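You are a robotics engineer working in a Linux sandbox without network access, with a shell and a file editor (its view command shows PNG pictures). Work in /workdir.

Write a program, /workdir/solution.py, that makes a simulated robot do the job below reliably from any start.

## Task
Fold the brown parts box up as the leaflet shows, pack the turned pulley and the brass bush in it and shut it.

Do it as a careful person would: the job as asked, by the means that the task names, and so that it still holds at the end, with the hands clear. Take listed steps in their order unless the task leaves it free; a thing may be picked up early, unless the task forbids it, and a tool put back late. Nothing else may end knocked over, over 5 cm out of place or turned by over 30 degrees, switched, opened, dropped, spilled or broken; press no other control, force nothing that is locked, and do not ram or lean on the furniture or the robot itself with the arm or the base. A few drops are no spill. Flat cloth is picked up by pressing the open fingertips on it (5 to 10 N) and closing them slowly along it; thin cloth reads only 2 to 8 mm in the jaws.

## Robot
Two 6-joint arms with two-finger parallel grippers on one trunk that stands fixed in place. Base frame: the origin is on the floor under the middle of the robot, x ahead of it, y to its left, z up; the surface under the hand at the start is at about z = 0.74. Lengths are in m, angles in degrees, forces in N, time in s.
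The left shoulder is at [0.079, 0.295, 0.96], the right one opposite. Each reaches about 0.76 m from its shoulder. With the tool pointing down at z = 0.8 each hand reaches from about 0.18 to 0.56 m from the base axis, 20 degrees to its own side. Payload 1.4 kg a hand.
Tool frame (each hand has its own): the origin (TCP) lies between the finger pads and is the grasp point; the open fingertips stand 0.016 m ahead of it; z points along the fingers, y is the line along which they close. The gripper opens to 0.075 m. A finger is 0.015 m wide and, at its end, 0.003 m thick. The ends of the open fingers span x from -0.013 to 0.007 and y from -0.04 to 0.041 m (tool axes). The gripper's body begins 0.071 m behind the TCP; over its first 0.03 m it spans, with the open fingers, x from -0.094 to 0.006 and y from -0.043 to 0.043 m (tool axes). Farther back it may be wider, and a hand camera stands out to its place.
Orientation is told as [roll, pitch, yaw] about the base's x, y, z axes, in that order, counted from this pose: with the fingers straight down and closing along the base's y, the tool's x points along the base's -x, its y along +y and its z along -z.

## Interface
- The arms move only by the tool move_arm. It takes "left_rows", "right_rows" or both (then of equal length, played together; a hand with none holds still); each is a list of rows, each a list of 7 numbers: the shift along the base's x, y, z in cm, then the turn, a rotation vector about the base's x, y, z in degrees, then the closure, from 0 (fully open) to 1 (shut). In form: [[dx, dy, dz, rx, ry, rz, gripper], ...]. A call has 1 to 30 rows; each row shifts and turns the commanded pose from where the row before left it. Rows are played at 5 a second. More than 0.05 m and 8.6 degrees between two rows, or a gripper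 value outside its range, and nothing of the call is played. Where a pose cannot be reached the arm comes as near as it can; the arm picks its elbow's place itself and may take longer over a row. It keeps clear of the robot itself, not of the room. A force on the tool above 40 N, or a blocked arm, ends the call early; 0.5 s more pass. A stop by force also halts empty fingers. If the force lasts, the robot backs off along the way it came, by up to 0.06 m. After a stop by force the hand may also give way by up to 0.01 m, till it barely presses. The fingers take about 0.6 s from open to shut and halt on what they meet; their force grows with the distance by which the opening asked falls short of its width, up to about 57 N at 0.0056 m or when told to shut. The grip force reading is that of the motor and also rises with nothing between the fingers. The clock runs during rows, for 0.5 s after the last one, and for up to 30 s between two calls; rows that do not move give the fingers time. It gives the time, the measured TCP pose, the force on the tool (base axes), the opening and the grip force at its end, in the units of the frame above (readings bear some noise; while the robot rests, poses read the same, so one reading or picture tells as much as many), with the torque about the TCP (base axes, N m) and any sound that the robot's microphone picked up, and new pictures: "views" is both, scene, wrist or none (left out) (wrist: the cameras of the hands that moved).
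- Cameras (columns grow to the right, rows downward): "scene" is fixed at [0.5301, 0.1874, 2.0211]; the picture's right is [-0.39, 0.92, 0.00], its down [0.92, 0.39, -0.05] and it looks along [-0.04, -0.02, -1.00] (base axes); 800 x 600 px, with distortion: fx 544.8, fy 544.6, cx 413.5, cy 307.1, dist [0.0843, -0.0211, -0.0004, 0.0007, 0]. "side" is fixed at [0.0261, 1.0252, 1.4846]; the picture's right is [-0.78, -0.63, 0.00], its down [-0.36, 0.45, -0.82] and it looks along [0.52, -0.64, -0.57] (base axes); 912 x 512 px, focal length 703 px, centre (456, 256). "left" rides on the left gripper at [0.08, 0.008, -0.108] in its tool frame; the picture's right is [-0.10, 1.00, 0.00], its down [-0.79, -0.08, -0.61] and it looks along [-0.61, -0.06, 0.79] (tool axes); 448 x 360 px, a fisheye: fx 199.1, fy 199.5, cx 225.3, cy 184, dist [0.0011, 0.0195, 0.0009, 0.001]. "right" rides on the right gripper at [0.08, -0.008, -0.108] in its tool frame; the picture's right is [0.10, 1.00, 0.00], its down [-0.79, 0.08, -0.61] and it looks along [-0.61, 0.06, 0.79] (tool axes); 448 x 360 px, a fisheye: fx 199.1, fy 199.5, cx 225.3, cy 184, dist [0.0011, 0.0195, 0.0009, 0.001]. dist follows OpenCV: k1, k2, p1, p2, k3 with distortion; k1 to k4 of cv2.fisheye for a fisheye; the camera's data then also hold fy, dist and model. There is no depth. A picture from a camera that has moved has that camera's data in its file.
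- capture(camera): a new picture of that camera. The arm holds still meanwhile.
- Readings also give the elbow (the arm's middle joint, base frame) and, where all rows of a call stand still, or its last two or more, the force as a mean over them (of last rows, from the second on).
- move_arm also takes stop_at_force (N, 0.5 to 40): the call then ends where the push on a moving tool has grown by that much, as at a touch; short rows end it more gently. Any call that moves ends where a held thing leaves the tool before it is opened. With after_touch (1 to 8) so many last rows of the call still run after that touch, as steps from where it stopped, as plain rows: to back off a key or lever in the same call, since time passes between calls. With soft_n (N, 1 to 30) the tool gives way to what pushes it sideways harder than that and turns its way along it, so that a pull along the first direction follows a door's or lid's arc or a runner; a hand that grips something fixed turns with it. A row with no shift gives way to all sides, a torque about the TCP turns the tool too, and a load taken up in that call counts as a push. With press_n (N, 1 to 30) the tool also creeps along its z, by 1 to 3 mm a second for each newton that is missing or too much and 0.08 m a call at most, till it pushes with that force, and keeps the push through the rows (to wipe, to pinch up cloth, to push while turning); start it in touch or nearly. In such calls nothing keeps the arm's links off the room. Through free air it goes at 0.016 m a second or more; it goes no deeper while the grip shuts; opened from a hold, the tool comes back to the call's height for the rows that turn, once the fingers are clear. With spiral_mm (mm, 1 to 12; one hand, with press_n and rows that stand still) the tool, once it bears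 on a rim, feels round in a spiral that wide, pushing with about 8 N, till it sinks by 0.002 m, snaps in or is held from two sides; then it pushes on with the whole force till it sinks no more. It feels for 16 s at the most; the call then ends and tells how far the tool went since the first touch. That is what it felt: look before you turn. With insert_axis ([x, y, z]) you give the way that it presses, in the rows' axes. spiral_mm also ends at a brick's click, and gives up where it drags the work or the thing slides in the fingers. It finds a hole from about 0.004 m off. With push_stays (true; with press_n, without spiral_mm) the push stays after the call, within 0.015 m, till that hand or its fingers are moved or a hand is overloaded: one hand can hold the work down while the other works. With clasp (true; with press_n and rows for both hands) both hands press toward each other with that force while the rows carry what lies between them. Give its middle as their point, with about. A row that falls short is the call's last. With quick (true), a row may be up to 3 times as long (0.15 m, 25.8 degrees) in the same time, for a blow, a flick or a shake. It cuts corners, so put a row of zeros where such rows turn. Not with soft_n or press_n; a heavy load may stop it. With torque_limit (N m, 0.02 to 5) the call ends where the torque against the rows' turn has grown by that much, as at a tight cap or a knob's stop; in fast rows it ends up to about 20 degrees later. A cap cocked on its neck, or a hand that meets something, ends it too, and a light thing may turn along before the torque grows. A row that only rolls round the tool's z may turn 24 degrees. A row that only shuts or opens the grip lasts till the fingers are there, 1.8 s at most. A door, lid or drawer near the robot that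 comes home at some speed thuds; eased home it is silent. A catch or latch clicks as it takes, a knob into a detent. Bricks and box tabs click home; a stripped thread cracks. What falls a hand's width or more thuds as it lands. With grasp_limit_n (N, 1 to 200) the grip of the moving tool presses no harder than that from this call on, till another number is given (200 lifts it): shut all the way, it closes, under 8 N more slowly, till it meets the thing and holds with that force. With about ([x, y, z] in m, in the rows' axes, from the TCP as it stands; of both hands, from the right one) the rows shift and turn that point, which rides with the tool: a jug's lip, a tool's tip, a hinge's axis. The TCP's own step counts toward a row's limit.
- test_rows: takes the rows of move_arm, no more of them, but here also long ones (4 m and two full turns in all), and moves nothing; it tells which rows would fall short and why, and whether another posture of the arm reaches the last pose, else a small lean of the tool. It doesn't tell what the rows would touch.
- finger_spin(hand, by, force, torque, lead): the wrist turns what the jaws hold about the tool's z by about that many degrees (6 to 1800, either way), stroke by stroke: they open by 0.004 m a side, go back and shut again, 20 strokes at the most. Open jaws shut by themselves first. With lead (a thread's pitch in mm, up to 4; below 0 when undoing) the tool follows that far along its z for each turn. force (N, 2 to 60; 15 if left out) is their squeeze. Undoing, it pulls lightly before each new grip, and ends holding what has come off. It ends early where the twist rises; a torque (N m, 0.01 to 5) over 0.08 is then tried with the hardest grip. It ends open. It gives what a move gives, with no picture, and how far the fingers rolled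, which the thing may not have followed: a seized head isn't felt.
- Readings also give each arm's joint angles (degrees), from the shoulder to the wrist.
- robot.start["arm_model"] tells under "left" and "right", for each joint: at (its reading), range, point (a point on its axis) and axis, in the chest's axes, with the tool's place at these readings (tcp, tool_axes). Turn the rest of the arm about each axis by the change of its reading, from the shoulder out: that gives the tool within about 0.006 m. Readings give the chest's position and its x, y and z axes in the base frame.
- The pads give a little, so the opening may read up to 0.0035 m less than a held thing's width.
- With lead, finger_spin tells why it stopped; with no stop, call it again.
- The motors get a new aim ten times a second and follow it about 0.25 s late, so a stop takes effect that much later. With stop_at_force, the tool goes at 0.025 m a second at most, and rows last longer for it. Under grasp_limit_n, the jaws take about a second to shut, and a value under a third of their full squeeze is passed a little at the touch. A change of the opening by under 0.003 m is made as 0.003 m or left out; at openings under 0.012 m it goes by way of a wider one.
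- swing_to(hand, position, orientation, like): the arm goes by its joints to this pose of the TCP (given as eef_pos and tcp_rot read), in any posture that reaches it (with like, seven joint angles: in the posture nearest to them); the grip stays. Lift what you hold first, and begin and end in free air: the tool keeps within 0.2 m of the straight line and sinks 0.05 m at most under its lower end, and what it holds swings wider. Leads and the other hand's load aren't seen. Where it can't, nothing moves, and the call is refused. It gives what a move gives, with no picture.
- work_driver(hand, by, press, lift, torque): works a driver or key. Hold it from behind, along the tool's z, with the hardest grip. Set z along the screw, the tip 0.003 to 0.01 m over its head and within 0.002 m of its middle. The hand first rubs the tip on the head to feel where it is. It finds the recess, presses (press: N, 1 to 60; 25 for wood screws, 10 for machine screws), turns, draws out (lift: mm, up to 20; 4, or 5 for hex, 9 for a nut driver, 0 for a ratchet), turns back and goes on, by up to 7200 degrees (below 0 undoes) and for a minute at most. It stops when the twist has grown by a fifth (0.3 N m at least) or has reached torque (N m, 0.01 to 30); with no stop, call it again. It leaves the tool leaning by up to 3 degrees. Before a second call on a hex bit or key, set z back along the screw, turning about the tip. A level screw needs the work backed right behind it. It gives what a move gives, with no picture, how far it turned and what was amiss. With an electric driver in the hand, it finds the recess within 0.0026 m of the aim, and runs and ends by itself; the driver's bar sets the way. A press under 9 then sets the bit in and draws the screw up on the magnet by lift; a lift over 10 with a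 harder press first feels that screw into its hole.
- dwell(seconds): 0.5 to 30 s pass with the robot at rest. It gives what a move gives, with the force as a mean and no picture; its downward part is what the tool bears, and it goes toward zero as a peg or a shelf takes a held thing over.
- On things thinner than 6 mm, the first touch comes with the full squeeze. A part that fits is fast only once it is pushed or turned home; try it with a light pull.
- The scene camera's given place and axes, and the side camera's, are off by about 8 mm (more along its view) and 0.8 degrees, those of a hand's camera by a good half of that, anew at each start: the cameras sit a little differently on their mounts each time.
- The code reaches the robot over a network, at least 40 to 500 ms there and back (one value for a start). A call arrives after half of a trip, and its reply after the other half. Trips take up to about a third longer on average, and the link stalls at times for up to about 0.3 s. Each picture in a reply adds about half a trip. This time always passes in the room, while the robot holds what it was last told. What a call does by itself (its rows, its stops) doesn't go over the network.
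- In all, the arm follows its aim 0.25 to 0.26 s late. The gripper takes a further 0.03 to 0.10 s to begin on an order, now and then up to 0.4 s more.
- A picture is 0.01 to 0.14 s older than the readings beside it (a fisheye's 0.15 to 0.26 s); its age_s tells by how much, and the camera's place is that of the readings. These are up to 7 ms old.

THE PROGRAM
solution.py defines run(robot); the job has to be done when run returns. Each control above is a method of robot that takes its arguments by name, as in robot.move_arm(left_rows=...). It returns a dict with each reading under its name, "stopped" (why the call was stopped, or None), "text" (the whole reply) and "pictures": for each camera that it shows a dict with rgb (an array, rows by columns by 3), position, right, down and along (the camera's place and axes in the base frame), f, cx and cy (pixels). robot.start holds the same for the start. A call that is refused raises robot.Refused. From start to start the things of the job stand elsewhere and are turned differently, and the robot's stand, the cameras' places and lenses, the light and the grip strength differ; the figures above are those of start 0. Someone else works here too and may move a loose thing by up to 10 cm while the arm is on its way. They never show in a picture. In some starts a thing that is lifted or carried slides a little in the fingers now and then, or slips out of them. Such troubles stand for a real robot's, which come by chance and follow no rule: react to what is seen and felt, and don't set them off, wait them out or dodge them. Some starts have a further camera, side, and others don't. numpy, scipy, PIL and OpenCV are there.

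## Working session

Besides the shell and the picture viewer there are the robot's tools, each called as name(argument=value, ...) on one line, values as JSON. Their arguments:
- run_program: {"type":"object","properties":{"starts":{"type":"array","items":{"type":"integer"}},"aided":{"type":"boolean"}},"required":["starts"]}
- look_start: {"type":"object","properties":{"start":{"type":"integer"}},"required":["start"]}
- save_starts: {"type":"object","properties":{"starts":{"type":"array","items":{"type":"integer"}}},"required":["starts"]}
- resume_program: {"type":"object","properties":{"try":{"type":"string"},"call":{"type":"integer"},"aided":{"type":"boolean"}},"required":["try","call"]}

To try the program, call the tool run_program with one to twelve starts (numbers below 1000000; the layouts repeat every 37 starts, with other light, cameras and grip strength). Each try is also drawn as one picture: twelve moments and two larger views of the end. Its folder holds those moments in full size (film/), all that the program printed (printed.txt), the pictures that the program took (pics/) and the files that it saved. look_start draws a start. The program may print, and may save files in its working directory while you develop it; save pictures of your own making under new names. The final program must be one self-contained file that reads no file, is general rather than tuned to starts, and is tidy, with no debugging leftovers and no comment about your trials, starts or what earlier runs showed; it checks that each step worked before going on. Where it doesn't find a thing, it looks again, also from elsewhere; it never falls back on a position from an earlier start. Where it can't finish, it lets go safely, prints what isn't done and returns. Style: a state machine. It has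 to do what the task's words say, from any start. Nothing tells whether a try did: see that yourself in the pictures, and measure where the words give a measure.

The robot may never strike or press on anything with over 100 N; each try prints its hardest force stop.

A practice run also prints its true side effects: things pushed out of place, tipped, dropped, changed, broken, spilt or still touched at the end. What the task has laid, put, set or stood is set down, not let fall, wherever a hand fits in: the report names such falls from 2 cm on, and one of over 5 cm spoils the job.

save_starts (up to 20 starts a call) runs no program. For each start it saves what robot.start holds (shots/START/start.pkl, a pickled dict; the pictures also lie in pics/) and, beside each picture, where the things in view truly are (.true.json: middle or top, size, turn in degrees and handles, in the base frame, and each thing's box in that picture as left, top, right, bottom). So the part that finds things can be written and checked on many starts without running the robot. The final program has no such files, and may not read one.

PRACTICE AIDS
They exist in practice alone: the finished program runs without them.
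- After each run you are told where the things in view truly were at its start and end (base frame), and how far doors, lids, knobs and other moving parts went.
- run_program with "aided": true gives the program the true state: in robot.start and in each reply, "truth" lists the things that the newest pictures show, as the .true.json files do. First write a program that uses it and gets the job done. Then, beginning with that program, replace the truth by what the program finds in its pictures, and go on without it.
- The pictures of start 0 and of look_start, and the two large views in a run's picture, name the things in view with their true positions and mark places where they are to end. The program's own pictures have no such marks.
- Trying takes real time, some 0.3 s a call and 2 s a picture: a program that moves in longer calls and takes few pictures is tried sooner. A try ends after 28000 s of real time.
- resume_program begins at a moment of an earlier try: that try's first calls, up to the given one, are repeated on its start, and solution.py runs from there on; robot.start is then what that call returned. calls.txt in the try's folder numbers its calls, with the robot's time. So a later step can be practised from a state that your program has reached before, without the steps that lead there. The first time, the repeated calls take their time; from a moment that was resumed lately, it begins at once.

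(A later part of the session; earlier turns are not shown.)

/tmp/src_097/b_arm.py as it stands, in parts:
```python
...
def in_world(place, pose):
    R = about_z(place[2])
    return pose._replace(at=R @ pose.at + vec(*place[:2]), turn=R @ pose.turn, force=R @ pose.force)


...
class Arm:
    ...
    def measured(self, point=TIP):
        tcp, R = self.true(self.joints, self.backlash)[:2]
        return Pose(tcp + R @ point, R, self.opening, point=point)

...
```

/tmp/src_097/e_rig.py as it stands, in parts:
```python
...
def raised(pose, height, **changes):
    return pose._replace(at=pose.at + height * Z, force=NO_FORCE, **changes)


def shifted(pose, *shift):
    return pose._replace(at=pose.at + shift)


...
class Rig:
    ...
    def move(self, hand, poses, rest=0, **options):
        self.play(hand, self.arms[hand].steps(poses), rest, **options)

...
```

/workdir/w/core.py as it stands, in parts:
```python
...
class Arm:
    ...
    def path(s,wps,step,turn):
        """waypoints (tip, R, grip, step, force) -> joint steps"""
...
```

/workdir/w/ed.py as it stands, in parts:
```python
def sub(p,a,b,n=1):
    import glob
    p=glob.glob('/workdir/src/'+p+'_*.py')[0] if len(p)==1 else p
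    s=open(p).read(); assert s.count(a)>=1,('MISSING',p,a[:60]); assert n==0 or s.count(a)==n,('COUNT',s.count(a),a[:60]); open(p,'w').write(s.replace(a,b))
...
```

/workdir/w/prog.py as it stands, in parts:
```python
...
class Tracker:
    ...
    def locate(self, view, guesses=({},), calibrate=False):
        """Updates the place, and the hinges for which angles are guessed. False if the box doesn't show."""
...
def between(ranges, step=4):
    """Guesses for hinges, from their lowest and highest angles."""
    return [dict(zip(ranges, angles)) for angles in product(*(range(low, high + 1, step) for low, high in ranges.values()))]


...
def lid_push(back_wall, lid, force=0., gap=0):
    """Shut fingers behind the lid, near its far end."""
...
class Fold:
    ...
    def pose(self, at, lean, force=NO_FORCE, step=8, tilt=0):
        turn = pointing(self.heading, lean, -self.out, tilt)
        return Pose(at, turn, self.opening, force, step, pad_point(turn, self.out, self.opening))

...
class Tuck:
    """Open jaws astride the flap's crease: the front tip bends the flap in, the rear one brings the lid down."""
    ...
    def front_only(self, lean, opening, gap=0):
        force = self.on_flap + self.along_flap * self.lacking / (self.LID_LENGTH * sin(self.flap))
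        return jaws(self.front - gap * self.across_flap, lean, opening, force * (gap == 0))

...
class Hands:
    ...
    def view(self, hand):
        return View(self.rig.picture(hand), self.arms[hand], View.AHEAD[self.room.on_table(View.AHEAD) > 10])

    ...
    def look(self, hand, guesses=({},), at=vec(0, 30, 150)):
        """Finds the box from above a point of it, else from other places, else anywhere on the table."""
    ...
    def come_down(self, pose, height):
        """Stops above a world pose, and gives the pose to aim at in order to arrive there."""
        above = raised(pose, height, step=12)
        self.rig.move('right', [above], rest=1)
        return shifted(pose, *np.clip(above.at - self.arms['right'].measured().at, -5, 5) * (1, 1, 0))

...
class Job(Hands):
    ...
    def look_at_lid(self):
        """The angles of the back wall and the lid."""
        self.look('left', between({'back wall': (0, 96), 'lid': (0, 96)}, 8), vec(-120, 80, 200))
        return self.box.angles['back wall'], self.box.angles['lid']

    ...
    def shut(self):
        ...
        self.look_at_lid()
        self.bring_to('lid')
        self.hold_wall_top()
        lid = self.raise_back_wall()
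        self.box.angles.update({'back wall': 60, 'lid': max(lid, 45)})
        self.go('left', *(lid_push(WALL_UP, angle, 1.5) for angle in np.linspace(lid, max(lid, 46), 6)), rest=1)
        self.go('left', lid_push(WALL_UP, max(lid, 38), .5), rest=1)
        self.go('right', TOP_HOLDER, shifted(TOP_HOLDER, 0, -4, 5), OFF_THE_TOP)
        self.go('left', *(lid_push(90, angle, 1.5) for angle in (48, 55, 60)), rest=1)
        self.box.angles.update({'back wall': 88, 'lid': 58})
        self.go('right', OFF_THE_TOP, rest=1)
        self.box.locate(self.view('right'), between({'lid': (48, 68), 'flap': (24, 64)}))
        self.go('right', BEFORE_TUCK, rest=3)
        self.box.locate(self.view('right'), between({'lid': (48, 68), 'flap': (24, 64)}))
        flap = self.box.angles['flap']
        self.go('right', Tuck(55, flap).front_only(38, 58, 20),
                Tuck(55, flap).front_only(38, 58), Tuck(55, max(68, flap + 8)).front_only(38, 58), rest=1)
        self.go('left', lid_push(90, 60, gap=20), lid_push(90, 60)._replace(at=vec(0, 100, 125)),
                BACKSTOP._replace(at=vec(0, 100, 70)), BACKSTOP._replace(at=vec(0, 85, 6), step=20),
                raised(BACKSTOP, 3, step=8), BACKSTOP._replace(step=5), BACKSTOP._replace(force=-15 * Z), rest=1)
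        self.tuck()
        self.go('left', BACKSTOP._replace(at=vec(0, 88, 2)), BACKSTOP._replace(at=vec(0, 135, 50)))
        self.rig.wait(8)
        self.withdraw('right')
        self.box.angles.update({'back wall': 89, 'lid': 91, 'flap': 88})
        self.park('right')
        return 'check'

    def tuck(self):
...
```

```bash
cd /workdir; cat src/h_hands.py
```

```text
# ---------------------------------------------------------------- looking and handling

class Hands:
    """What the robot can do at the box and with the parts."""

    def __init__(self, robot):
        self.room = Room()
        self.rig = Rig(robot, self.room)
        self.arms = self.rig.arms
        self.box = Tracker(self.arms)
        self.planner = self.station = None
        self.parts, self.packed, self.near_misses, self.futile = {}, {}, Counter(), []

    def go(self, hand, *poses, **options):
        self.rig.move(hand, [in_world(self.box.place, pose) for pose in poses], **options)

    def in_box(self, at):
        return (at - vec(*self.box.place[:2])) @ about_z(self.box.place[2])

    def reaches(self, hand, pose):
        return self.rig.margin_of(hand, in_world(self.box.place, pose)) > -4

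    def tip(self, hand, point=TIP):
        return self.in_box(self.arms[hand].measured(point).at)

    def view(self, hand):
        return View(self.rig.picture(hand), self.arms[hand], View.AHEAD[self.room.on_table(View.AHEAD) > 10])

    def fly(self, hand, pose, rest=0):
        self.mind_the_box()
        self.rig.fly(hand, pose, rest)

    def park(self, *hands):
        self.mind_the_box()
        for hand in hands:
            self.rig.park(hand)

    def mind_the_box(self):
        if self.box.place is not None:
            self.rig.clutter = np.vstack([self.box.points(), *(at + 20 * Z for at in self.parts.values())])

    def viewpoint(self, hand, at, tilts=(0, 15, 30), spin=0, lean=0):
        """The pose nearest to a world point that the hand can take."""
        arm = self.arms[hand]
        for near in sorted(at + grid(span(160, 32), span(224, 32), [0]), key=lambda near: norm(near - at)):
            for tilt in tilts:
                pose = outward(arm, near, tilt, spin, lean, 0)
                if self.rig.margin_of(hand, pose) > 15 and self.rig.apart(hand, pose) > 30:
                    return pose
        raise NoWay(f'the {hand} hand has no room to look')

    def look(self, hand, guesses=({},), at=vec(0, 30, 150)):
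        """Finds the box from above a point of it, else from other places, else anywhere on the table."""
        views = []
        for shift in (0, 0, 0), (-60, 0, 50), (0, 0, 110):
            target = placed(self.box.place, [at])[0] + shift
            self.fly(hand, self.viewpoint(hand, np.maximum(target, (0, -np.inf, self.box.points()[:, 2].max() + 50))), 3)
            views.append(self.view(hand))
            if self.box.locate(views[-1], guesses):
                return
        last = self.box.place
        for self.box.place in self.box.search(views + [View(self.rig.picture('scene'))]):
            if any(self.box.locate(view, guesses) for view in views):
                return
        self.box.place = last
        raise Setback('the box does not show as expected')

    def above(self, hand, pose, height):
        """A world pose raised by a height, or by less where the arm's reach ends."""
        heights = np.linspace(height, .6 * height, 5)
        return raised(pose, max(heights, key=lambda z: min(self.rig.margin_of(hand, raised(pose, z)), 3)))

    def approach(self, hand, pose, height=100, guesses=({},)):
        """Goes above a pose at the box and makes sure that the box is still in its place, unless it is being held."""
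        before = self.box.place
        pose = self.above(hand, in_world(before, pose), height)
        self.fly(hand, pose, 3)
        if not self.box.locate(self.view(hand), guesses) and self.tip(other(hand))[2] > WALL_TOP + 10:
            self.look(hand)
            self.fly(hand, pose)
        if distance(self.box.place, before) > 25:
            raise Setback('the box has been moved')

    def hold(self, hand, pose, force=-18 * Z, height=100, guesses=({},)):
        self.approach(hand, pose, height, guesses)
        self.go(hand, raised(pose, 10, step=20), pose._replace(step=5), pose._replace(force=force), rest=1)
        if norm((self.tip(hand) - pose.at) * (.5, .5, 1)) > 14:
            raise Setback(f'the {hand} hand has no hold on the box')

    def withdraw(self, hand, length=70):
        """Takes the force off and draws the fingers back the way they point, or up if there is no room for that."""
        pose = self.arms[hand].aimed()
        ends = (pose._replace(at=pose.at + length * way, step=15) for way in (-pose.turn[:, 2], Z))
        self.rig.move(hand, [pose, max(ends, key=lambda end: min(self.rig.margin_of(hand, end), -8))])

    def let_go(self, hand):
        self.withdraw(hand)
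        self.park(hand)

    # -------- moving the box

    def push_blank(self, goal):
        before = self.box.place
        (hand, tilt, spin), way, after = self.planner.push(before, goal, list(self.parts.values()), self.futile)
        poses = [outward(self.arms[hand], at, tilt, spin, opening=0)._replace(force=-2.5 * Z, step=10) for at in way]
        self.park(other(hand))
        self.fly(hand, self.above(hand, poses[0], 100), 3)
        if self.box.locate(self.view(hand), calibrate=True) and distance(self.box.place, before) > 12:
            return
        self.futile.append(way[0])
        self.rig.move(hand, [raised(poses[0], 12, step=20), raised(poses[0], 0, step=5), *poses], rest=1)
        course = (way[-1] - way[-2]) / norm(way[-1] - way[-2])
        lag = np.clip((way[-1] - self.arms[hand].measured().at) @ course, 0, 25)
        if self.rig.margin_of(hand, farther := shifted(poses[-1], *lag * course)) > 5 < lag:
            self.rig.move(hand, [farther], rest=1)
        back = shifted(poses[-1], *-8 * course)
        self.rig.move(hand, [raised(back, 0), self.above(hand, back, 50)])
        self.box.place, self.box.anchor = after, None
        self.look(hand)
        if distance(self.box.place, before) > .4 * distance(after, before):
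            self.futile.clear()

    def carry_box(self, goal):
        hand, sx, flip, places = self.planner.carry(self.box.place, goal)
        self.park(other(hand))
        self.approach(hand, wall_pinch(sx, flip, 40), 80)
        self.go(hand, wall_pinch(sx, flip, 40))
        self.pinch_card(hand, wall_pinch(sx, flip))
        self.rig.move(hand, [in_world(place, wall_pinch(sx, flip, lift=1)) for place in places[1:]], rest=2)
        self.box.place = places[-1]
        self.go(hand, wall_pinch(sx, flip, 25))
        self.rig.move(hand, [self.above(hand, in_world(self.box.place, wall_pinch(sx, flip, 25)), 60)])
        self.look(hand)

    def pinch_card(self, hand, pose):
        self.go(hand, pose, rest=3)
        if not 1 < self.arms[hand].opening < 4.5:
            raise Setback(f'the {hand} hand has missed the card')

    def bring_to(self, station):
        """Pushes the flat blank, or carries the box by a side, to where both hands can do a stage's work."""
        self.station = None
        for _ in range(14):
            if self.planner.suits(station, self.box.place, self.near_misses[station]):
                self.station = station
                return
            self.near_misses[station] += distance(self.box.place, self.planner.places[station]) < 70
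            walled = all(self.box.angles.get(fold.name, 0) > 70 for fold in SIDES.values())
            (self.carry_box if walled else self.push_blank)(self.planner.places[station])
        raise Setback('the box does not get to its place')

    # -------- folding

    def poke(self, hand, fold, top, push, grow=0):
        """Lifts a flat panel by its cut edge till the crease keeps it a little off the table."""
        self.go(hand, fold.beyond(11, 12, step=20), fold.beyond(7, 0), fold.beyond(7, 0, force=-3 * Z),
                fold.beyond(0, 0, force=-3 * Z - 2 * fold.out), fold.beyond(0, 0, force=-4 * Z - push * fold.out))
        lead = reached = 0
        for goal in top / 2, top * .8, *[top] * 5:
            poses = [fold.poke(angle, np.interp(angle, [33, 48], [push, 7]), min(1.5, angle / 15) + lead, grow)
                     for angle in sweep(reached, goal, 4)[1:]]
            self.go(hand, *poses, rest=1)
            at = self.tip(hand, poses[-1].point)
            radius, angle = fold.polar(at)
            if radius < fold.length - 15:
                self.go(hand, fold.pose(at + 2 * Z, fold.POKE_LEAN), fold.beyond(25, at[2] + 2, step=12))
                return False
            if angle > top - 2:
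                break
            lead, reached = lead + .08 * (goal - angle), goal
        self.rig.wait(4)
        self.go(hand, fold.poke(top, 3, 0, grow), fold.poke(.75 * top, 2, 0, grow), fold.poke(.5 * top, 1, 0, grow),
                fold.beyond(25, .7 * fold.length * sin(top), step=12))
        return angle > top - 10

    def fold_over(self, hand, fold):
        """Folds a panel from where it is far enough over to spring back to its place, and looks at the result."""
        start = self.box.angles.get(fold.name, 0)
        self.park(hand)
        self.hold(other(hand), fold.holder, fold.holding)
        if start < 25:
            self.approach(hand, fold.beyond(10, 0))
            any(self.poke(hand, fold, 33, fold.thrust + more) for more in (0, 2, 4))
            self.go(hand, fold.beyond(9, 7, fold.lean, step=10), fold.beyond(7, 0, fold.lean, -3 * Z), rest=1)
            start, error = 9, Z * np.clip(self.tip(hand, fold.push(0).point)[2] - .3, -3, 3)
            entry = [fold.beyond(6, 1, fold.lean), fold.push(start, load=0)]
        else:
            entry, error = [fold.push(start, load=0, gap=15)], 0
            self.approach(hand, entry[0], 60)
        angles = np.r_[np.arange(start, 40, 6), np.arange(max(start, 40), fold.end, 8), fold.end]
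        self.go(hand, *(pose._replace(at=pose.at + error) for pose in entry + [fold.push(angle, start) for angle in angles]),
                rest=1)
        self.rig.wait(8)
        self.go(hand, *(fold.push(angle, load=0) for angle in np.linspace(fold.end, .6 * fold.end - 14, 6)))
        self.box.angles[fold.name] = springs_back_to(fold.end)
        self.withdraw(hand)
        self.withdraw(other(hand))
        watcher = other(hand) if fold.end > 120 else hand
        self.park(other(watcher))
        self.look(watcher, between({fold.name: (0, 112)}), fold.hinge - 70 * fold.out + 150 * Z)
        return self.box.angles[fold.name]

    def turn_ear(self, sx, sy):
        """Pinches an ear and turns it past its place, with a new grip if the wrist's range ends; looks at the result."""
        hand, name, holder = SIDE_NAME[sx], ear_name(sx, sy), ear_holder(sx, sy)
        guesses = between({name: (-40, 104)}, 8)
        self.park(hand)
        self.hold(other(hand), holder, -8 * Z, guesses=guesses)
        while (start := self.box.angles[name]) < EAR_IN:
            angles = sweep(start, 148 if sy > 0 else 140, 4)
            counts = {flip: np.cumprod([self.reaches(hand, ear_pinch(sx, sy, angle, flip)) for angle in angles]).sum()
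                      for flip in (1, -1)}
            flip = max(counts, key=counts.get)
            end = angles[max(counts[flip] - 1, 0)]
            rest = springs_back_to(end)
            if rest < start + 5:
                raise Setback(f'the {hand} hand cannot turn the {name}')
            self.approach(hand, ear_pinch(sx, sy, start, flip, 45), 75)
            self.go(hand, ear_pinch(sx, sy, start, flip, 45))
            self.go(other(hand), holder._replace(force=-18 * Z))
            self.pinch_card(hand, ear_pinch(sx, sy, start, flip))
            self.go(hand, *(ear_pinch(sx, sy, angle, flip) for angle in sweep(start, end, 7)), rest=1)
            self.rig.wait(8)
            self.box.angles[name] = rest
            self.go(hand, *(ear_pinch(sx, sy, angle, flip) for angle in sweep(end, rest, 7)),
                    ear_pinch(sx, sy, rest, flip, side=92))
            self.go(hand, ear_pinch(sx, sy, rest, flip, 25, side=90))
            self.go(other(hand), holder)
            self.go(hand, ear_pinch(sx, sy, rest, flip, 25, 50, side=90))
        self.withdraw(other(hand))
        self.park(hand)
        self.approach(other(hand), holder, guesses=guesses)
        return self.box.angles[name]

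    # -------- the parts

    def spot_part(self, view, part, middle, reach):
        """The part's place if it shows clearly in this view."""
        def allowed(points):
            return (self.room.on_table(points) > 5) & (self.room.from_leaflet(points) > 30)

        at, clarity = find_part(view, part, middle, reach, allowed)
        return at if clarity > .37 else None

    def find(self, part):
        """Looks for a part where it was last seen, then over the table's right half and the box."""
        spots = [self.parts[part.name]] if part.name in self.parts else []
        self.park('left')
        for at in spots + [vec(350, -250), vec(520, -200), vec(400, 0), vec(280, -100)]:
            self.fly('right', self.viewpoint('right', at + Z * max(150, self.box.points()[:, 2].max() + 40)), 3)
            found = self.spot_part(self.view('right'), part, at, 170)
            if found is not None:
                self.parts[part.name] = found
                return found
        self.parts.pop(part.name, None)
        raise Setback(f'the {part.name} is nowhere to be seen')

    def inside(self, at):
        return bool(np.all(abs(self.in_box(at)[:2]) < (75, 45)))

    def grip_in_box(self, part):
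        """The pose, if there is one, in which the fingers fit between a part, the walls and the other part."""
        at, opening = self.in_box(self.parts[part.name]), part.flange + 10
        for heading, room in (0, 54 - abs(at[1] - 2)), (90, 88 - abs(at[0])):
            pose = part_in_box(part, at, heading=heading)._replace(opening=opening)
            tips = at + np.outer((-.5, .5), pose.turn[:, 1] * opening)
            if room > opening / 2 + 17 and all(norm(tips - taken).min() > 36 for taken in self.packed.values()):
                return in_world(self.box.place, pose)
        return None

    def grip_for(self, part, tilts):
        """The first tilt with which the open fingers reach a part, and the pose that is clearest of other things."""
        at = self.parts[part.name]
        if self.inside(at) and (pose := self.grip_in_box(part)):
            return PACKING_TILT, pose
        others = np.vstack([self.box.points(), *(place for name, place in self.parts.items() if name != part.name)])
        for tilt in tilts:
            turns = [pointing(azimuth(self.arms['right'], at) + spin, tilt=tilt) for spin in (0, 25, -25, 50, -50, 80, -80)]
            poses = [Pose(at + vec(*5 * turn[:2, 2], part.grip), turn, FULL_OPENING, step=8) for turn in turns]
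            poses = [pose for pose in poses if min(self.rig.margin_of('right', raised(pose, z)) for z in (0, 60)) > 5]
            if poses:
                return tilt, max(poses, key=lambda pose: min(45, *(
                    norm(others - pose.at - y * pose.turn[:, 1]).min() for y in (-42, 42))))
        raise Setback(f'the {part.name} is out of reach')

    def come_down(self, pose, height):
        """Stops above a world pose, and gives the pose to aim at in order to arrive there."""
        above = raised(pose, height, step=12)
        self.rig.move('right', [above], rest=1)
        return shifted(pose, *np.clip(above.at - self.arms['right'].measured().at, -5, 5) * (1, 1, 0))

    def pick(self, part, tilts):
        self.find(part)
        for _ in range(4):
            tilt, pose = self.grip_for(part, tilts)
            self.fly('right', raised(pose, 60), 3)
            found = self.spot_part(self.view('right'), part, pose.at, 130)
            if found is not None and norm(found - self.parts[part.name]) < 9:
                break
            self.find(part)
        else:
            raise Setback(f'the {part.name} does not stay in its place')
        pose = self.come_down(pose, 20)
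        self.rig.move('right', [pose], rest=1)
        self.rig.move('right', [pose._replace(opening=0)], rest=4, grasp_limit_n=20)
        self.rig.move('right', [pose._replace(opening=0)], rest=1, grasp_limit_n=200)
        if abs(self.arms['right'].opening - part.width) > 5 and abs(self.arms['right'].opening - part.flange) > 3:
            raise Setback(f'the fingers have missed the {part.name}')
        self.rig.carrying = True
        del self.parts[part.name]
        return tilt, pose._replace(opening=0)

    def set_down(self, part, start, end, height):
        """Carries the held part from one world pose to another at a height, and lets it go there."""
        arm = self.arms['right']
        self.rig.move('right', [raised(start, height, step=15)])
        self.rig.move('right', [raised(end, height + start.at[2] - end.at[2], step=25)], rest=1)
        if arm.opening < part.width - 8:
            raise Dropped(f'the {part.name} has slipped out of the fingers')
        end = self.come_down(end, 15)
        self.rig.move('right', [end._replace(force=-1.5 * Z, step=4)], rest=1)
        self.rig.carrying = False
        opening = arm.opening + 12
        self.rig.move('right', [end._replace(opening=opening)], rest=2)
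        self.rig.move('right', [raised(end, height, opening=opening, step=15)])
        self.parts[part.name] = end.at * (1, 1, 0)

    def put_aside(self, part, area):
        tilt, start = self.pick(part, (PACKING_TILT, 5, 25, -10, 35, -20, -28, 42, 48))
        spot = self.planner.spot(area, start.at, tilt, self.parts.values())
        self.set_down(part, start, outward(self.arms['right'], spot + part.grip * Z, tilt, opening=0), 30)
```

```bash
cd /workdir; cat src/d_track.py; cat w/dbg.py
```

```text
class Tracker:
    """Where the box is and how it is folded. The flat blank also serves to calibrate the arms."""

    LOOSE = np.array([20., 20, 5])
    NEARBY = grid(span(132, 12), span(132, 12), span(30, 5))
    CLOSE = grid(span(8, 4), span(8, 4), span(3, 1.5))
    ANYWHERE = grid(np.arange(200, 640, 20), np.arange(-260, 420, 20), np.arange(-180, 180, 8))

    def __init__(self, arms):
        self.arms, self.place, self.angles = arms, None, {}
        self.spread = np.diag(np.r_[Arm.ERROR_SPREAD, Arm.ERROR_SPREAD, self.LOOSE] ** 2)
        self.anchor, self.lessons, self.foreign = None, Counter(), .08

    def search(self, views):
        """The likeliest places of the box on the whole table, each turned another way."""
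        guess = vec(400, 100, -90) if self.place is None else self.place
        scores = sum(np.maximum(match_places(view, self.ANYWHERE, guess, self.angles), -.2) for view in views)
        places = []
        for place in self.ANYWHERE[np.argsort(-scores)[:2000]]:
            if all(abs(wrap(place[2] - known[2])) > 30 for known in places):
                places.append(place)
        return places[:3]

    def predict(self, arm, place):
        """The hand camera in the box frame, how it changes with the unknowns, and its scatter between views."""
        def camera(x):
            return in_box_frame(place + x[-3:], arm.camera(arm.joints, arm.backlash, arm.errors + x[:-3]))

        count = len(arm.errors)
        first = HANDS.index(arm.hand) * count
        now, H = camera(np.zeros(count + 3)), np.zeros((6, len(self.spread)))
        for column, nudge in zip([*range(first, first + count), -3, -2, -1], .01 * np.eye(count + 3)):
            H[:, column] = camera_change(now, camera(nudge)) / .01
        joints = H[:, first:first + 6]
        return now, H, joints @ joints.T * .06 ** 2 + np.diag([.3] * 3 + [.05] * 3) ** 2

    def likeliest(self, view, place, guesses):
        """The guess at the hinges whose outline covers the most card and the least table, and its score."""
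        scores = [Outline(view, in_box_frame(place, view.camera), {**self.angles, **guess}).support()
                  - 1.5 * sum(abs(angle - self.angles.get(name, 0)) for name, angle in guess.items()) for guess in guesses]
        return guesses[np.argmax(scores)], max(scores)

    def roughly(self, view, guesses):
        """The likeliest place and guess, sought from the expected hinges and from the expected place."""
        found = []
        for guess in {}, self.likeliest(view, self.place, guesses)[0]:
            place = self.place
            for offsets in self.NEARBY, self.CLOSE:
                scores = match_places(view, place + offsets, place, {**self.angles, **guess})
                place = place + offsets[np.argmax(scores - 1e-4 * distance(offsets, 0))]
            found.append((place, *self.likeliest(view, place, guesses)))
            if not guesses[0]:
                break
        return max(found, key=lambda entry: entry[2])[:2]

    def locate(self, view, guesses=({},), calibrate=False):
        """Updates the place, and the hinges for which angles are guessed. False if the box doesn't show."""
        arm, (place, guess) = view.arm, self.roughly(view, guesses)
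        camera, H, scatter = self.predict(arm, place)
        angles = {**self.angles, **guess}
        spread = H[:, :-3] @ self.spread[:-3, :-3] @ H[:, :-3].T + H[:, -3:] * self.LOOSE ** 2 @ H[:, -3:].T + scatter
        doubts = {**{name: 2 for name, angle in angles.items() if angle > 15}, **dict.fromkeys(guess, 8)}
        fit = fit_edges(view, camera, spread, angles, doubts, (16, 12, 8, 5, 3, 3) if calibrate else (8, 6, 4, 3, 3))
        if fit.matched < 40 or fit.conflict > self.foreign or fit.spill > .15:
            return False
        self.place = place + self.LOOSE ** 2 * (H[:, -3:].T @ np.linalg.solve(spread, fit.change))
        self.angles.update({name: fit.angles[name] for name in guess})
        if not calibrate:
            self.anchor = None
        elif fit.matched > 90:
            self.learn(arm, (camera[0] + fit.change[:3], camera[1] @ rotation(fit.change[3:])), fit.spread[:6, :6])
        return True

    def learn(self, arm, seen, seen_spread):
        """A Kalman step on both arms' errors and the place where the blank has been lying."""
        for moved in self.anchor is None, True:
            if moved:
                self.anchor = self.place
                self.spread[-3:], self.spread[:, -3:] = 0, 0
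                self.spread[-3:, -3:] = np.diag(self.LOOSE ** 2)
            camera, H, scatter = self.predict(arm, self.anchor)
            surprise, S = camera_change(camera, seen), H @ self.spread @ H.T + scatter + seen_spread
            if surprise @ np.linalg.solve(S, surprise) < 45:
                gain = self.spread @ H.T @ np.linalg.inv(S)
                self.spread -= gain @ S @ gain.T
                change = gain @ surprise
                for hand, part in zip(HANDS, np.split(change[:-3], 2)):
                    self.arms[hand].errors += part
                self.place = self.anchor = self.anchor + change[-3:]
                self.lessons[arm.hand] += 1
                return

    def points(self):
        return placed(self.place, card_points(self.angles))


def between(ranges, step=4):
    """Guesses for hinges, from their lowest and highest angles."""
    return [dict(zip(ranges, angles)) for angles in product(*(range(low, high + 1, step) for low, high in ranges.values()))]


def camera_change(before, after):
    return np.r_[after[0] - before[0], turn_of(before[1].T @ after[1])]


# ---------------------------------------------------------------- the parts and the room

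Part = namedtuple('Part', 'name height grip width flange bore rings chroma slot')
PARTS = (Part('pulley', 17, 4, 54.5, 54.5, 3, (8, 12), (-.12, .09), vec(-36, 3)),
         Part('bush', 18, 8.5, 37, 46.5, 7, (15, 17), (.17, 1), vec(30, 3)))
PACKING_TILT = 15


def find_part(view, part, middle, reach, allowed):
    """Looks for the part's dark bore in a ring of its metal. Gives its place and how clearly it shows."""
    def metal_at(radius, angle):
        return np.roll(metal, (round(radius * cos(angle) / cell), round(radius * sin(angle) / cell)), (0, 1))

    cell, offsets = 1.5, span(reach + 24, 1.5)
    points = grid(offsets, offsets, [0]) + vec(*middle[:2], part.height)
    colours = sample(view.rgb, view.project(points)).reshape(len(offsets), len(offsets), 3)
    colours = cv2.GaussianBlur(colours, (0, 0), .8)
    light = colours.mean(2)
    metal = light * ((chroma(colours) > part.chroma[0]) & (chroma(colours) < part.chroma[1]))
    rays = [np.max([metal_at(radius, angle) for radius in part.rings], 0) for angle in range(0, 360, 20)]
    ring = np.percentile(rays, (0, 50), 0).reshape(2, -1)
    bore = cv2.GaussianBlur(light, (0, 0), part.bore / cell / 2).ravel()
    clarity = np.sqrt(np.maximum((ring - bore) / (ring + .1), 0).prod(0))
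    clarity *= (abs(points - vec(*middle[:2]))[:, :2].max(1) <= reach) & allowed(points)
    best = np.argmax(clarity)
    darkness = np.maximum(ring[0, best] - light.ravel(), 0) * (norm(points - points[best]) < 2 * part.bore) + 1e-9
    return (darkness @ points / darkness.sum()) * (1, 1, 0), clarity[best]


class Room:
    """A map of the table: how far its top goes and where the leaflet stands."""

    CELL, CORNER, SHAPE, LEAFLET_HEIGHT = 10, np.array([100, -750]), (80, 165), 270

    def __init__(self):
        self.cells = np.c_[grid(*map(np.arange, self.SHAPE)) * self.CELL + self.CORNER, np.zeros(np.prod(self.SHAPE))]
        self.inside, self.apart = np.full(self.SHAPE, 100.), np.full(self.SHAPE, 500.)

    def draw(self, views, box_place):
        def disc(mm):
            return cv2.getStructuringElement(cv2.MORPH_ELLIPSE, (mm // self.CELL,) * 2)

        bare, paper = np.zeros((2,) + self.SHAPE, np.uint8)
        for view in views:
            colours = sample(view.rgb, view.project(self.cells[:, None] + grid(span(3, 3), span(3, 3), [0])))
            light, green = colours.mean(2), colours[..., 1] / (colours.sum(2) + .01) - 1 / 3
            grey = (abs(chroma(colours).mean(1)) < .03) & (abs(green.mean(1)) < .015) & (np.ptp(light, axis=1) < .2)
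            grey &= (light.mean(1) > .62) & (light.mean(1) < 1.3)
            bare += cv2.morphologyEx(grey.reshape(self.SHAPE).astype(np.uint8), cv2.MORPH_OPEN, disc(50))
            paper |= ((light.max(1) > 1.05) & (chroma(colours).min(1) < .1) & ~grey).reshape(self.SHAPE)
        card = on_blank(BLANK, (self.cells - vec(*box_place[:2])) @ about_z(box_place[2])).reshape(self.SHAPE) >= 0
        pieces = ndimage.label(bare | cv2.dilate(card.astype(np.uint8), disc(90)))[0]
        sightings = bare * (pieces == np.bincount(pieces[card]).argmax()) + 2 * card
        top = cv2.fillConvexPoly(np.zeros(self.SHAPE, np.uint8), cv2.convexHull(np.argwhere(sightings)[:, ::-1]), 1)
        self.inside = ndimage.distance_transform_edt(np.pad(top, 1))[1:-1, 1:-1] * self.CELL
        hidden = cv2.morphologyEx((sightings < 2) & cv2.dilate(paper, disc(70)), cv2.MORPH_OPEN, disc(70))
        pieces, count = ndimage.label(hidden & top)
        sizes = ndimage.sum(paper, pieces, range(1, count + 1))
        if count and max(sizes) * self.CELL ** 2 > 80 * 80:
            self.apart = ndimage.distance_transform_edt(pieces != 1 + np.argmax(sizes)) * self.CELL

    def lookup(self, cells, points):
        index = np.rint((points[..., :2] - self.CORNER) / self.CELL).astype(int)
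        return cells[np.clip(index[..., 0], 0, self.SHAPE[0] - 1), np.clip(index[..., 1], 0, self.SHAPE[1] - 1)]

    def on_table(self, points):
        """How far points are from the table's edges."""
        return self.lookup(self.inside, points)

    def from_leaflet(self, points):
        """How far points are from the leaflet, which leans away from the robot."""
        above = np.maximum(points[..., 2] - self.LEAFLET_HEIGHT, 0)
        return np.hypot(self.lookup(self.apart, points - .2 * (points[..., 2] - above)[..., None] * X), above)

    def gap(self, balls):
        return (self.from_leaflet(balls) - RADII).min(-1)


"""dev harness: logs, truth comparison, checkpoints"""
import sys,os,pickle,time,shutil,json,traceback,functools
import numpy as np, cv2
import prog
from prog import *
CFG={}
exec(open('/workdir/w/cfg.py').read(),CFG)
OUT=None; STATE=dict(calls=0,time=0.,truth={},depth=0,job=None,nview=0)
SHORT={'left side':'ls','right side':'rs','left front ear':'lfe','right front ear':'rfe','left back ear':'lbe','right back ear':'rbe','front wall':'fw','wall top':'wt','inner wall':'iw','back wall':'bw','lid':'l','flap':'fl','left wing':'lw','right wing':'rw'}
TRUE={'flap':'lid flap','left wing':'left lid wing','right wing':'right lid wing'}
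def log(*a):
    OUT.write('%4d %6.1f '%(STATE['calls'],STATE['time'])+' '*STATE['depth']+' '.join(fmt(x) for x in a)+'\n'); OUT.flush()
def fmt(x):
    if isinstance(x,np.ndarray): return '['+' '.join('%.1f'%v for v in x.ravel()[:9])+']'
    if isinstance(x,(float,np.floating)): return '%.1f'%x
    if isinstance(x,Fold): return x.name
    if isinstance(x,Part): return x.name
    if isinstance(x,Pose): return fmt(x.at)
    if isinstance(x,dict): return ' '.join('%s%.0f'%(SHORT.get(k,k),v) for k,v in x.items() if abs(v)>1.5)
    if isinstance(x,list) and len(x)>3: return '[..%d]'%len(x)
    if isinstance(x,(tuple,list)): return '('+','.join(fmt(v) for v in x)+')'
    return str(x)
def true_place(T):
    b=T.get('brown parts box')
    if not b: return None
    c=np.array(b['centre'][:2]); y=np.radians(b['yaw'])
    P=[T['brown parts box '+n]['centre'][:2] for n in ('lid','inner wall','back wall','wall top','front wall','lid flap') if 'brown parts box '+n in T]+[c]
    P=np.array(P); yaw=b['yaw']
    if len(P)>2:
        u,s,v=np.linalg.svd(P-P.mean(0)); Y_=v[0]
        if Y_@np.array([-np.sin(y),np.cos(y)])<0: Y_=-Y_
        y2=np.degrees(np.arctan2(-Y_[0],Y_[1]))
        if abs(wrap(y2-yaw))<.7: yaw=y2
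    return np.r_[c*1e3,yaw]
def true_angles(T):
    return {n:T['brown parts box '+TRUE.get(n,n)]['now'] for n in SHORT if 'brown parts box '+TRUE.get(n,n) in T}
def true_parts(T):
    return {k:np.array(T[n]['centre'])*1e3-TABLE_TOP for k,n in (('pulley','turned pulley'),('bush','brass bush')) if n in T}
class Proxy:
    def __init__(s,r): s.r=r; s.start=r.start; s.Refused=r.Refused; s.aided='truth' in r.start
    def __getattr__(s,name):
        def call(**k):
            STATE['calls']+=1
            try: rep=getattr(s.r,name)(**k)
            except s.r.Refused as e:
                log('REFUSED',name,e); raise
            STATE['time']=rep.get('time',STATE['time']); STATE['reply']=rep
            if name=='capture' and 'truth' in rep: STATE['truth']={t['name']:t for t in rep['truth']}
            if rep.get('stopped'): log('STOPPED',rep['stopped'])
            for line in rep['text'].splitlines():
                if line.startswith('heard') or 'out of reach' in line: log('TEXT',line[:200])
            return rep
        return call
def peek(label='',cam='scene'):
    job=STATE['job']; r=job.rig.robot
    if not r.aided and cam=='scene' : return
    if cam=='side' and CFG.get('NOSIDE'): cam='scene'
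    r.capture(camera=cam); T=STATE['truth']
    if T:
        now=dict(true_angles(T)); old=STATE.setdefault('shown',{}); new={k:v for k,v in now.items() if abs(v-old.get(k,0))>=1}; old.update(new)
        tp=true_place(T); tilt=T.get('brown parts box',{}).get('tilt'); moved=tp is not None and distance(tp,STATE.get('shownplace',tp+9))>1.4
        if moved: STATE['shownplace']=tp
        log('TRUE',label,tp if moved else '','tilt%d'%tilt if tilt else '',' '.join('%s%.0f'%(SHORT[k],v) for k,v in new.items()),*[k[0]+fmt(v) for k,v in true_parts(T).items() if STATE['state'] in('pack','clear')])
def traced(cls,name,after=None,quiet=False):
    f=getattr(cls,name)
    @functools.wraps(f)
    def g(self,*a,**k):
        if not quiet: log(name,*a)
        STATE['depth']+=1
        try:
            res=f(self,*a,**k)
            if after: after(self,res,*a,**k)
            return res
        finally: STATE['depth']-=1
    setattr(cls,name,g)
def save_view(view,**extra):
    STATE['nview']+=1
    lens={k:v for k,v in view.lens.items() if k!='rgb'}
    pickle.dump(dict(lens=lens,png=cv2.imencode('.png',view.lens['rgb'][...,::-1])[1],arm=view.arm,table=[t.astype(np.int16) for t in view.table],truth=getattr(view,'truth',None),**extra),open('v%03d.pkl'%STATE['nview'],'wb'))
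    return 'v%d'%STATE['nview']
def checkpoint():
    s,state=STATE['job'],STATE['state']
    robot,s.rig.robot=s.rig.robot,None; views,s.views=s.views,(s.views if state in('survey','calibrate','clear') else [])
    pickle.dump((s,state,STATE['calls']),open('s_%d.pkl'%(STATE['calls']),'wb')); s.rig.robot,s.views=robot,views
def install():
    vi=View.__init__
    def view_init(s,*a,**k): vi(s,*a,**k); s.truth=STATE['truth']; s.table=a[2:]
    View.__init__=view_init
    fe=prog.fit_edges
    def fit(*a,**k): STATE['fit']=fe(*a,**k); return STATE['fit']
    prog.fit_edges=fit
    lo=Tracker.locate
    def locate(s,view,guesses=({},),calibrate=False):
        before=s.place; n=save_view(view,place=s.place,angles=dict(s.angles),guesses=guesses,calibrate=calibrate,spread=s.spread.copy(),kind='box'); t=time.process_time(); les=sum(s.lessons.values())
        ok=lo(s,view,guesses,calibrate); f=STATE['fit']; T=view.truth; tp=true_place(T) if T else None
        d=lambda a,b: vec(*(a-b)[:2],wrap(a[2]-b[2]))
        log('locate',n,view.arm.hand[0],'OK' if ok else 'FAIL','L'*(sum(s.lessons.values())-les),'m%d c%.2f s%.2f'%(f.matched,f.conflict,f.spill),s.place,'mv',d(s.place,before),*(('err',d(s.place,tp)) if tp is not None else ()),
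            *(('|',{k:s.angles.get(k,0) for k in guesses[0]}) if guesses[0] else ()),*(('| T',{k:true_angles(T).get(k,999) for k in guesses[0]}) if T and guesses[0] else ()))
        if STATE['state'] not in('survey','calibrate','clear'): checkpoint()
        return ok
    Tracker.locate=locate
    sp=Hands.spot_part
    fp=prog.find_part
    def find_part_(*a,**k): STATE['part']=fp(*a,**k); return STATE['part']
    prog.find_part=find_part_
    def spot_part(s,view,part,*a,**k):
        at=sp(s,view,part,*a,**k); n=save_view(view,kind='part',part=part.name,args=a); tp=true_parts(view.truth or {}).get(part.name); best,cl=STATE['part'][:2]
        log('spot',n,part,'OK' if at is not None else 'none','%.2f'%cl,best[:2],*(('err',(best-tp)[:2]) if tp is not None else ()))
        return at
    Hands.spot_part=spot_part
    for name in CFG.get('TRACE',()):
        if hasattr(Job,name): traced(Job,name,after=(lambda s,res,*a,n=name,**k: peek(n)) if name in CFG.get('PEEK',()) else None)
    if CFG.get('GO'):
        def after(s,res,hand,*poses,**k):
            if STATE.get('state') in CFG['GO']:
                p=poses[-1]; r=STATE['reply']
                log('go',hand[0],p.at,'miss',s.tip(hand,p.point)-p.at,*(('rot',turn_of(about_z(-s.box.place[2])@s.arms[hand].measured().turn@p.turn.T)) if CFG.get('ROT') else ()),'op',s.arms[hand].opening,'/%.0f'%r[hand+'_finger_force'],'F',np.array(r[hand+'_contact_force'])@about_z(s.box.place[2]))
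                if STATE.get('state') in CFG.get('PEEKGO',()): peek(cam=CFG.get('CAM','scene'))
        traced(Job,'go',after=after,quiet=True)
        go=Job.go
        def split(s,hand,*poses,**k):
            if CFG.get('SPLIT') and CFG['SPLIT'](STATE['state'],hand,sys._getframe(1).f_code.co_name):
                for p in poses[:-1]: go(s,hand,p,**{a:b for a,b in k.items() if a!='rest'})
                return go(s,hand,poses[-1],**k)
            return go(s,hand,*poses,**k)
        Job.go=split
    en=Job.enter
    def enter(s,state):
        STATE['state']=state; STATE['depth']=0
        checkpoint(); robot=s.rig.robot
        log('=====',state)
        if state==CFG.get('STOP'): peek('stop'); return 'done'
        try: return en(s,state)
        except (Setback,robot.Refused) as e:
            tb=traceback.extract_tb(e.__traceback__)
            log('SETBACK',e,'@',' '.join('%s:%d'%(f.name,f.lineno) for f in tb if f.filename.endswith('prog.py'))); peek('setback',CFG.get('CAM','scene'))
            if sum(s.setbacks.values())>=CFG.get('MAXSET',99): return 'done'
            raise
    Job.enter=enter
    if 'patch' in CFG: CFG['patch'](sys.modules[__name__])
def run(robot):
    global OUT
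    OUT=open('out.txt','w'); shutil.copy('/workdir/w/prog.py','prog_used.txt'); install(); t0=time.time()
    robot=Proxy(robot); STATE['truth']={t['name']:t for t in robot.start.get('truth',[])}; STATE['time']=robot.start.get('time',0)
    if CFG.get('RESUME'):
        job,state,STATE['calls']=pickle.load(open(CFG['RESUME'],'rb')); job.rig.robot=robot; state=CFG.get('STATE') or state
        if 'left_tcp_rot' in robot.start:
            for arm in job.arms.values(): arm.read(robot.start)
        job.__dict__.setdefault('near_misses',Counter()); job.__dict__.setdefault('station',None); job.__dict__.setdefault('futile',[]); [a.__dict__.setdefault('table_colours',[]) for a in job.arms.values()]; job.box.__dict__.setdefault('foreign',.08)
        if job.planner: job.planner=Planner(job.rig,job.room)
    else: job,state=Job(robot),'survey'
    STATE['job']=job; STATE['state']=state
    try:
        if 'script' in CFG: CFG['script'](job,sys.modules[__name__])
        else: job.run(state)
    except Exception: log('CRASH',traceback.format_exc()); print(traceback.format_exc()[-400:])
    log('END setbacks',str(dict(job.setbacks)),'real %.0f s cpu %.0f s'%(time.time()-t0,time.process_time()))
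@functools.lru_cache(None)
def old_whites_(D,hand):
    import glob; out=[]
    for p in sorted(glob.glob(D+'/v*.pkl'))[:14]:
        d=pickle.load(open(p,'rb'))
        if d['arm'].hand==hand: d['arm'].table_colours=out; View(dict(d['lens'],rgb=cv2.imdecode(d['png'],1)[...,::-1]),d['arm'],*d.get('table',()))
    return out
def old_whites(D,hand): return list(old_whites_(D,hand))
def load_view(path):
    d=pickle.load(open(path,'rb'))
    if not hasattr(d['arm'],'table_colours'): d['arm'].table_colours=old_whites(os.path.dirname(path),d['arm'].hand)
    d['view']=View(dict(d['lens'],rgb=cv2.imdecode(d['png'],1)[...,::-1]),d['arm'],*d.get('table',())); return d
```

```bash
cd /workdir; cat > /tmp/e.py <<'EOF'
import sys; sys.path.insert(0,'/workdir/w')
from ed import *
sub('j',"""        self.go('right', OFF_THE_TOP, rest=1)
        self.box.locate(self.view('right'), between({'lid': (48, 68), 'flap': (24, 64)}))
        self.go('right', BEFORE_TUCK, rest=3)
        self.box.locate(self.view('right'), between({'lid': (48, 68), 'flap': (24, 64)}))
        flap = self.box.angles['flap']
        self.go('right', Tuck(55, flap).front_only(38, 58, 20),
                Tuck(55, flap).front_only(38, 58), Tuck(55, max(68, flap + 8)).front_only(38, 58), rest=1)
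        self.go('left', lid_push(90, 60, gap=20), lid_push(90, 60)._replace(at=vec(0, 100, 125)),
                BACKSTOP._replace(at=vec(0, 100, 70)), BACKSTOP._replace(at=vec(0, 85, 6), step=20),
                raised(BACKSTOP, 3, step=8), BACKSTOP._replace(step=5), BACKSTOP._replace(force=-15 * Z), rest=1)
        self.tuck()
""","""        self.box.locate(self.view('right'), between({'lid': (48, 68), 'flap': (24, 64)}))
        flap = self.box.angles['flap']
        self.go('right', BEFORE_TUCK, Tuck(55, flap).front_only(38, 58, 20),
                Tuck(55, flap).front_only(38, 58), Tuck(55, max(68, flap + 8)).front_only(38, 58), rest=1)
        self.go('left', lid_push(90, 60, gap=20), lid_push(90, 60)._replace(at=vec(0, 100, 125)),
                BACKSTOP._replace(at=vec(0, 100, 70)), BACKSTOP._replace(at=vec(0, 85, 6), step=20))
        stop = self.come_down('left', in_world(self.box.place, BACKSTOP), 4)
        self.rig.move('left', [raised(stop, 4), stop._replace(step=5), stop._replace(force=-15 * Z)], rest=1)
        self.tuck()
""")
sub('j',"""for angle in (48, 55, 60)), rest=1)""","""for angle in (48, 55, 60)), rest=3)""")
sub('j',"""        self.look('left', between({'back wall': (0, 96), 'lid': (0, 96)}, 8), vec(-120, 80, 200))
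""","""        guesses = [{**guess, 'flap': flap} for guess in between({'back wall': (0, 96), 'lid': (0, 96)}, 8)
                   for flap in (28, 52, 88)]
        self.look('left', guesses, vec(-120, 80, 200))
""")
sub('h',"""    def come_down(self, pose, height):
        \"\"\"Stops above a world pose, and gives the pose to aim at in order to arrive there.\"\"\"
        above = raised(pose, height, step=12)
        self.rig.move('right', [above], rest=1)
        return shifted(pose, *np.clip(above.at - self.arms['right'].measured().at, -5, 5) * (1, 1, 0))

""","")
sub('h',"""    def withdraw(self, hand, length=70):""","""    def come_down(self, hand, pose, height):
        \"\"\"Stops above a world pose, and gives the pose to aim at in order to arrive there.\"\"\"
        above = raised(pose, height, step=12)
        self.rig.move(hand, [above], rest=1)
        return shifted(pose, *np.clip(above.at - self.arms[hand].measured(pose.point).at, -5, 5) * (1, 1, 0))

    def withdraw(self, hand, length=70):""")
sub('h',"self.come_down(pose, 20)","self.come_down('right', pose, 20)")
sub('h',"self.come_down(end, 15)","self.come_down('right', end, 15)")
EOF
python3 /tmp/e.py; grep -n "def measured" -A6 src/b_arm.py; grep -n "^Pose" -B1 -A3 src/*.py; cat src/e_rig.py
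```

```text
172:    def measured(self, point=TIP):
173-        tcp, R = self.true(self.joints, self.backlash)[:2]
174-        return Pose(tcp + R @ point, R, self.opening, point=point)
175-
176-    def aimed(self, point=TIP):
177-        tcp, R = self.true(self.aim.joints)[:2]
178-        return Pose(tcp + R @ point, R, self.aim.opening, point=point)
src/b_arm.py-8-# A waypoint: the tool's `point` goes to `at` in steps of `step` and exerts `force` there.
src/b_arm.py:9:Pose = namedtuple('Pose', 'at turn opening force step point', defaults=(None, NO_FORCE, 30, TIP))
src/b_arm.py-10-Step = namedtuple('Step', 'joints opening force point')
src/b_arm.py-11-
src/b_arm.py-12-# Balls (x, y, z, radius) round the hand's outermost parts in the tool frame, then the radii of those round the arm.
# ---------------------------------------------------------------- moving

def raised(pose, height, **changes):
    return pose._replace(at=pose.at + height * Z, force=NO_FORCE, **changes)


def shifted(pose, *shift):
    return pose._replace(at=pose.at + shift)


def azimuth(arm, at):
    return atan2(at[..., 1] - arm.root[1], at[..., 0] - arm.root[0])


def outward(arm, at, tilt=0, spin=0, lean=0, opening=None):
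    """A world pose in which the hand faces away from its shoulder, or is spun or leant from there."""
    heading = azimuth(arm, at)
    ahead, aside = about_z(heading).T[:2]
    turn = rotation(cross(ahead, Z) * tilt) @ pointing(heading + spin, lean, aside)
    return Pose(at, turn, opening)


class Rig:
    """Plays the moves of both arms and finds free ways for them."""

    def __init__(self, robot, room):
        self.robot, self.room = robot, room
        self.arms = {hand: Arm(hand, robot.start) for hand in HANDS}
        self.carrying, self.heard, self.slack = False, '', set()
        self.clutter = np.empty((0, 3))

    def take(self, reply):
        for arm in self.arms.values():
            arm.read(reply)
        self.heard += ''.join(line for line in reply['text'].splitlines() if line.startswith('heard'))
        if reply.get('stopped'):
            self.slack = set(HANDS)
            for arm in self.arms.values():
                arm.forget_command()
        return reply

    def play(self, hand, steps, rest=0, resumes=4, **options):
        """Sends steps as rows. A hand whose command a stop has reset takes up its last aim again."""
        arm, steps = self.arms[hand], steps + steps[-1:] * rest
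        hands, self.slack = self.slack | {hand}, set()
        rows, origins = {name: [] for name in hands}, []
        for number, step in enumerate(steps):
            moves = {name: self.arms[name].row(step if name == hand else self.arms[name].aim) for name in hands}
            parts = int(max(max(norm(move[:3]) / 4.9, norm(move[3:]) / 8.5) for move in moves.values())) + 1
            origins += [number] * parts
            for name, move in moves.items():
                grip = float(np.clip(1 - self.arms[name].aim.opening / FULL_OPENING, 0, 1))
                rows[name] += [[*map(float, move / parts), grip]] * parts
        for first in range(0, len(origins), 30):
            chunk = {name + '_rows': rows[name][first:first + 30] for name in hands}
            reply = self.take(self.robot.move_arm(**chunk, views='none', **options))
            if reply['stopped']:
                nearest = min(origins[first:first + 30], key=lambda number: norm(steps[number].joints - arm.joints))
                arm.aim = steps[nearest]
                if 'held thing' in reply['stopped'] and self.carrying:
                    raise Dropped('the part slipped out of the fingers')
                if 'held thing' not in reply['stopped'] or not resumes:
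                    raise Setback(reply['stopped'])
                return self.play(hand, steps[nearest:], 0, resumes - 1, **options)
            if 'out of reach' in reply['text']:
                self.resync(hand)
                raise NoWay(f'the {hand} arm fell short')

    def resync(self, hand):
        """Makes the robot's command and this program's record of it agree again, if need be a little farther out."""
        arm = self.arms[hand]
        for shift in (0, 0, 0), (15, 0, 5), (30, 0, 20), (0, 0, 40):
            position, R = arm.reading[0] + shift, arm.reading[1]
            S = R @ DOWN
            angles = atan2(S[2, 1], S[2, 2]), atan2(-S[2, 0], np.hypot(*S[:2, 0])), atan2(S[1, 0], S[0, 0])
            arm.command, arm.heading_on = (position, R), np.zeros(6)
            arm.aim = arm.aim._replace(joints=arm.solve(position, R, arm.joints, arm.chain)[0], force=NO_FORCE)
            with suppress(self.robot.Refused):
                return self.take(self.robot.swing_to(hand=hand, position=((position + TABLE_TOP) / 1e3).tolist(),
                                                     orientation=list(map(float, angles))))
        arm.aim = arm.aim._replace(joints=arm.joints)
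        arm.forget_command()

    def move(self, hand, poses, rest=0, **options):
        self.play(hand, self.arms[hand].steps(poses), rest, **options)

    def wait(self, seconds):
        self.take(self.robot.dwell(seconds=seconds))

    def picture(self, camera):
        return self.robot.capture(camera=camera)['pictures'][camera]

    def margin(self, hand, tcp, R):
        """How many mm TCP poses are from the arm's limits, the trunk and the leaflet; and the balls round the arm."""
        _, balls, margin = self.arms[hand].posture(tcp, R)
        return np.minimum(margin, self.room.gap(balls) - 10), balls

    def margin_of(self, hand, pose):
        return self.margin(hand, pose.at - pose.turn @ pose.point, pose.turn)[0]

    def partner_balls(self, hand):
        partner = self.arms[other(hand)]
        return partner.unfold(*partner.command)[1]

    def apart(self, hand, pose):
        balls = self.margin(hand, pose.at - pose.turn @ pose.point, pose.turn)[1]
        return gap_between(balls, self.partner_balls(hand))

    def clearance(self, hand, way):
        """The least distance to the other arm, the room and the clutter at each of these joint angles."""
        tcp, R = map(np.array, zip(*(self.arms[hand].true(joints)[:2] for joints in way)))
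        margin, balls = self.margin(hand, tcp, R)
        apart = gap_between(balls, self.partner_balls(hand)) - 10
        tips = np.stack([tcp + R @ (TIP + (0, y, 0)) for y in (-38, 0, 38)], 1)
        lowest = np.concatenate([tips, balls[:, 1:9], balls[:, 10:12]], 1)
        floor = lowest[..., 2].min(1) - 10
        if len(self.clutter):
            floor = np.minimum(floor, norm(lowest[:, :, None] - self.clutter).min((1, 2)) - 15)
        return np.minimum(np.minimum(margin + 10, apart), floor)

    def fly(self, hand, pose, rest=0):
        """Goes to a world pose in free air: up, across by the joints, and down."""
        arm = self.arms[hand]
        start, end = arm.aim.joints, arm.joints_for(pose)
        enough = min(25, *self.clearance(hand, [start, end]) - 4)
        best = -np.inf, None
        for vias in self.detours(arm, arm.aimed(pose.point), pose, start, end):
            stops = [start, *vias, end]
            way = [a + (b - a) * part for a, b in zip(stops, stops[1:]) if abs(b - a).max() > .01
                   for part in np.linspace(0, 1, int(abs(b - a).max() / 6) + 2)[1:]] or [end]
            best = max(best, (self.clearance(hand, way).min(), way), key=lambda entry: entry[0])
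            if best[0] >= enough:
                break
        if best[0] < min(enough, 5):
            raise NoWay(f'the {hand} hand finds no free way')
        openings = [arm.aim.opening] * (len(best[1]) // 3) + [arm.aim.opening if pose.opening is None else pose.opening]
        self.play(hand, [Step(joints, openings[min(k, len(openings) - 1)], NO_FORCE, pose.point)
                         for k, joints in enumerate(best[1])], rest)

    def detours(self, arm, here, there, start, end):
        """Lists of joint angles to pass on the way, the shortest first."""
        def joints(pose, near=None):
            return [arm.joints_for(pose, near)] if arm.posture(pose.at - pose.turn @ pose.point, pose.turn)[2] > 0 else []

        yield []
        spin = np.eye(6)[5] * (end[5] - start[5])
        for height in 110, 170, 240, 310:
            up, down = (joints(raised(pose, max(0, height - pose.at[2])), near) or [near]
                        for pose, near in ((here, start), (there, end)))
            yield from (up + down, up + [up[0] + spin] + down, up + [down[0] - spin] + down)
            for x, share in product((270, 340), (.5, 1, 0)):
                at = vec(x, here.at[1] + share * (there.at[1] - here.at[1]), height + 30)
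                yield up + joints(outward(arm, at, 10)) + down

    def park(self, hand):
        """Takes a hand to its own side, as far from the work as the leaflet allows."""
        def merit(pose):
            away = norm((self.clutter - pose.at)[:, :2]).min(initial=200)
            return min(self.margin_of(hand, pose), 40) + .15 * away - .05 * pose.at[2] - .02 * abs(pose.at[1])

        side = 1 if hand == 'left' else -1
        self.fly(hand, max((outward(self.arms[hand], vec(x, side * y, z), opening=0) for z in (170, 290)
                            for x, y in ((290, 300), (250, 350), (240, 420), (200, 490))), key=merit))
```

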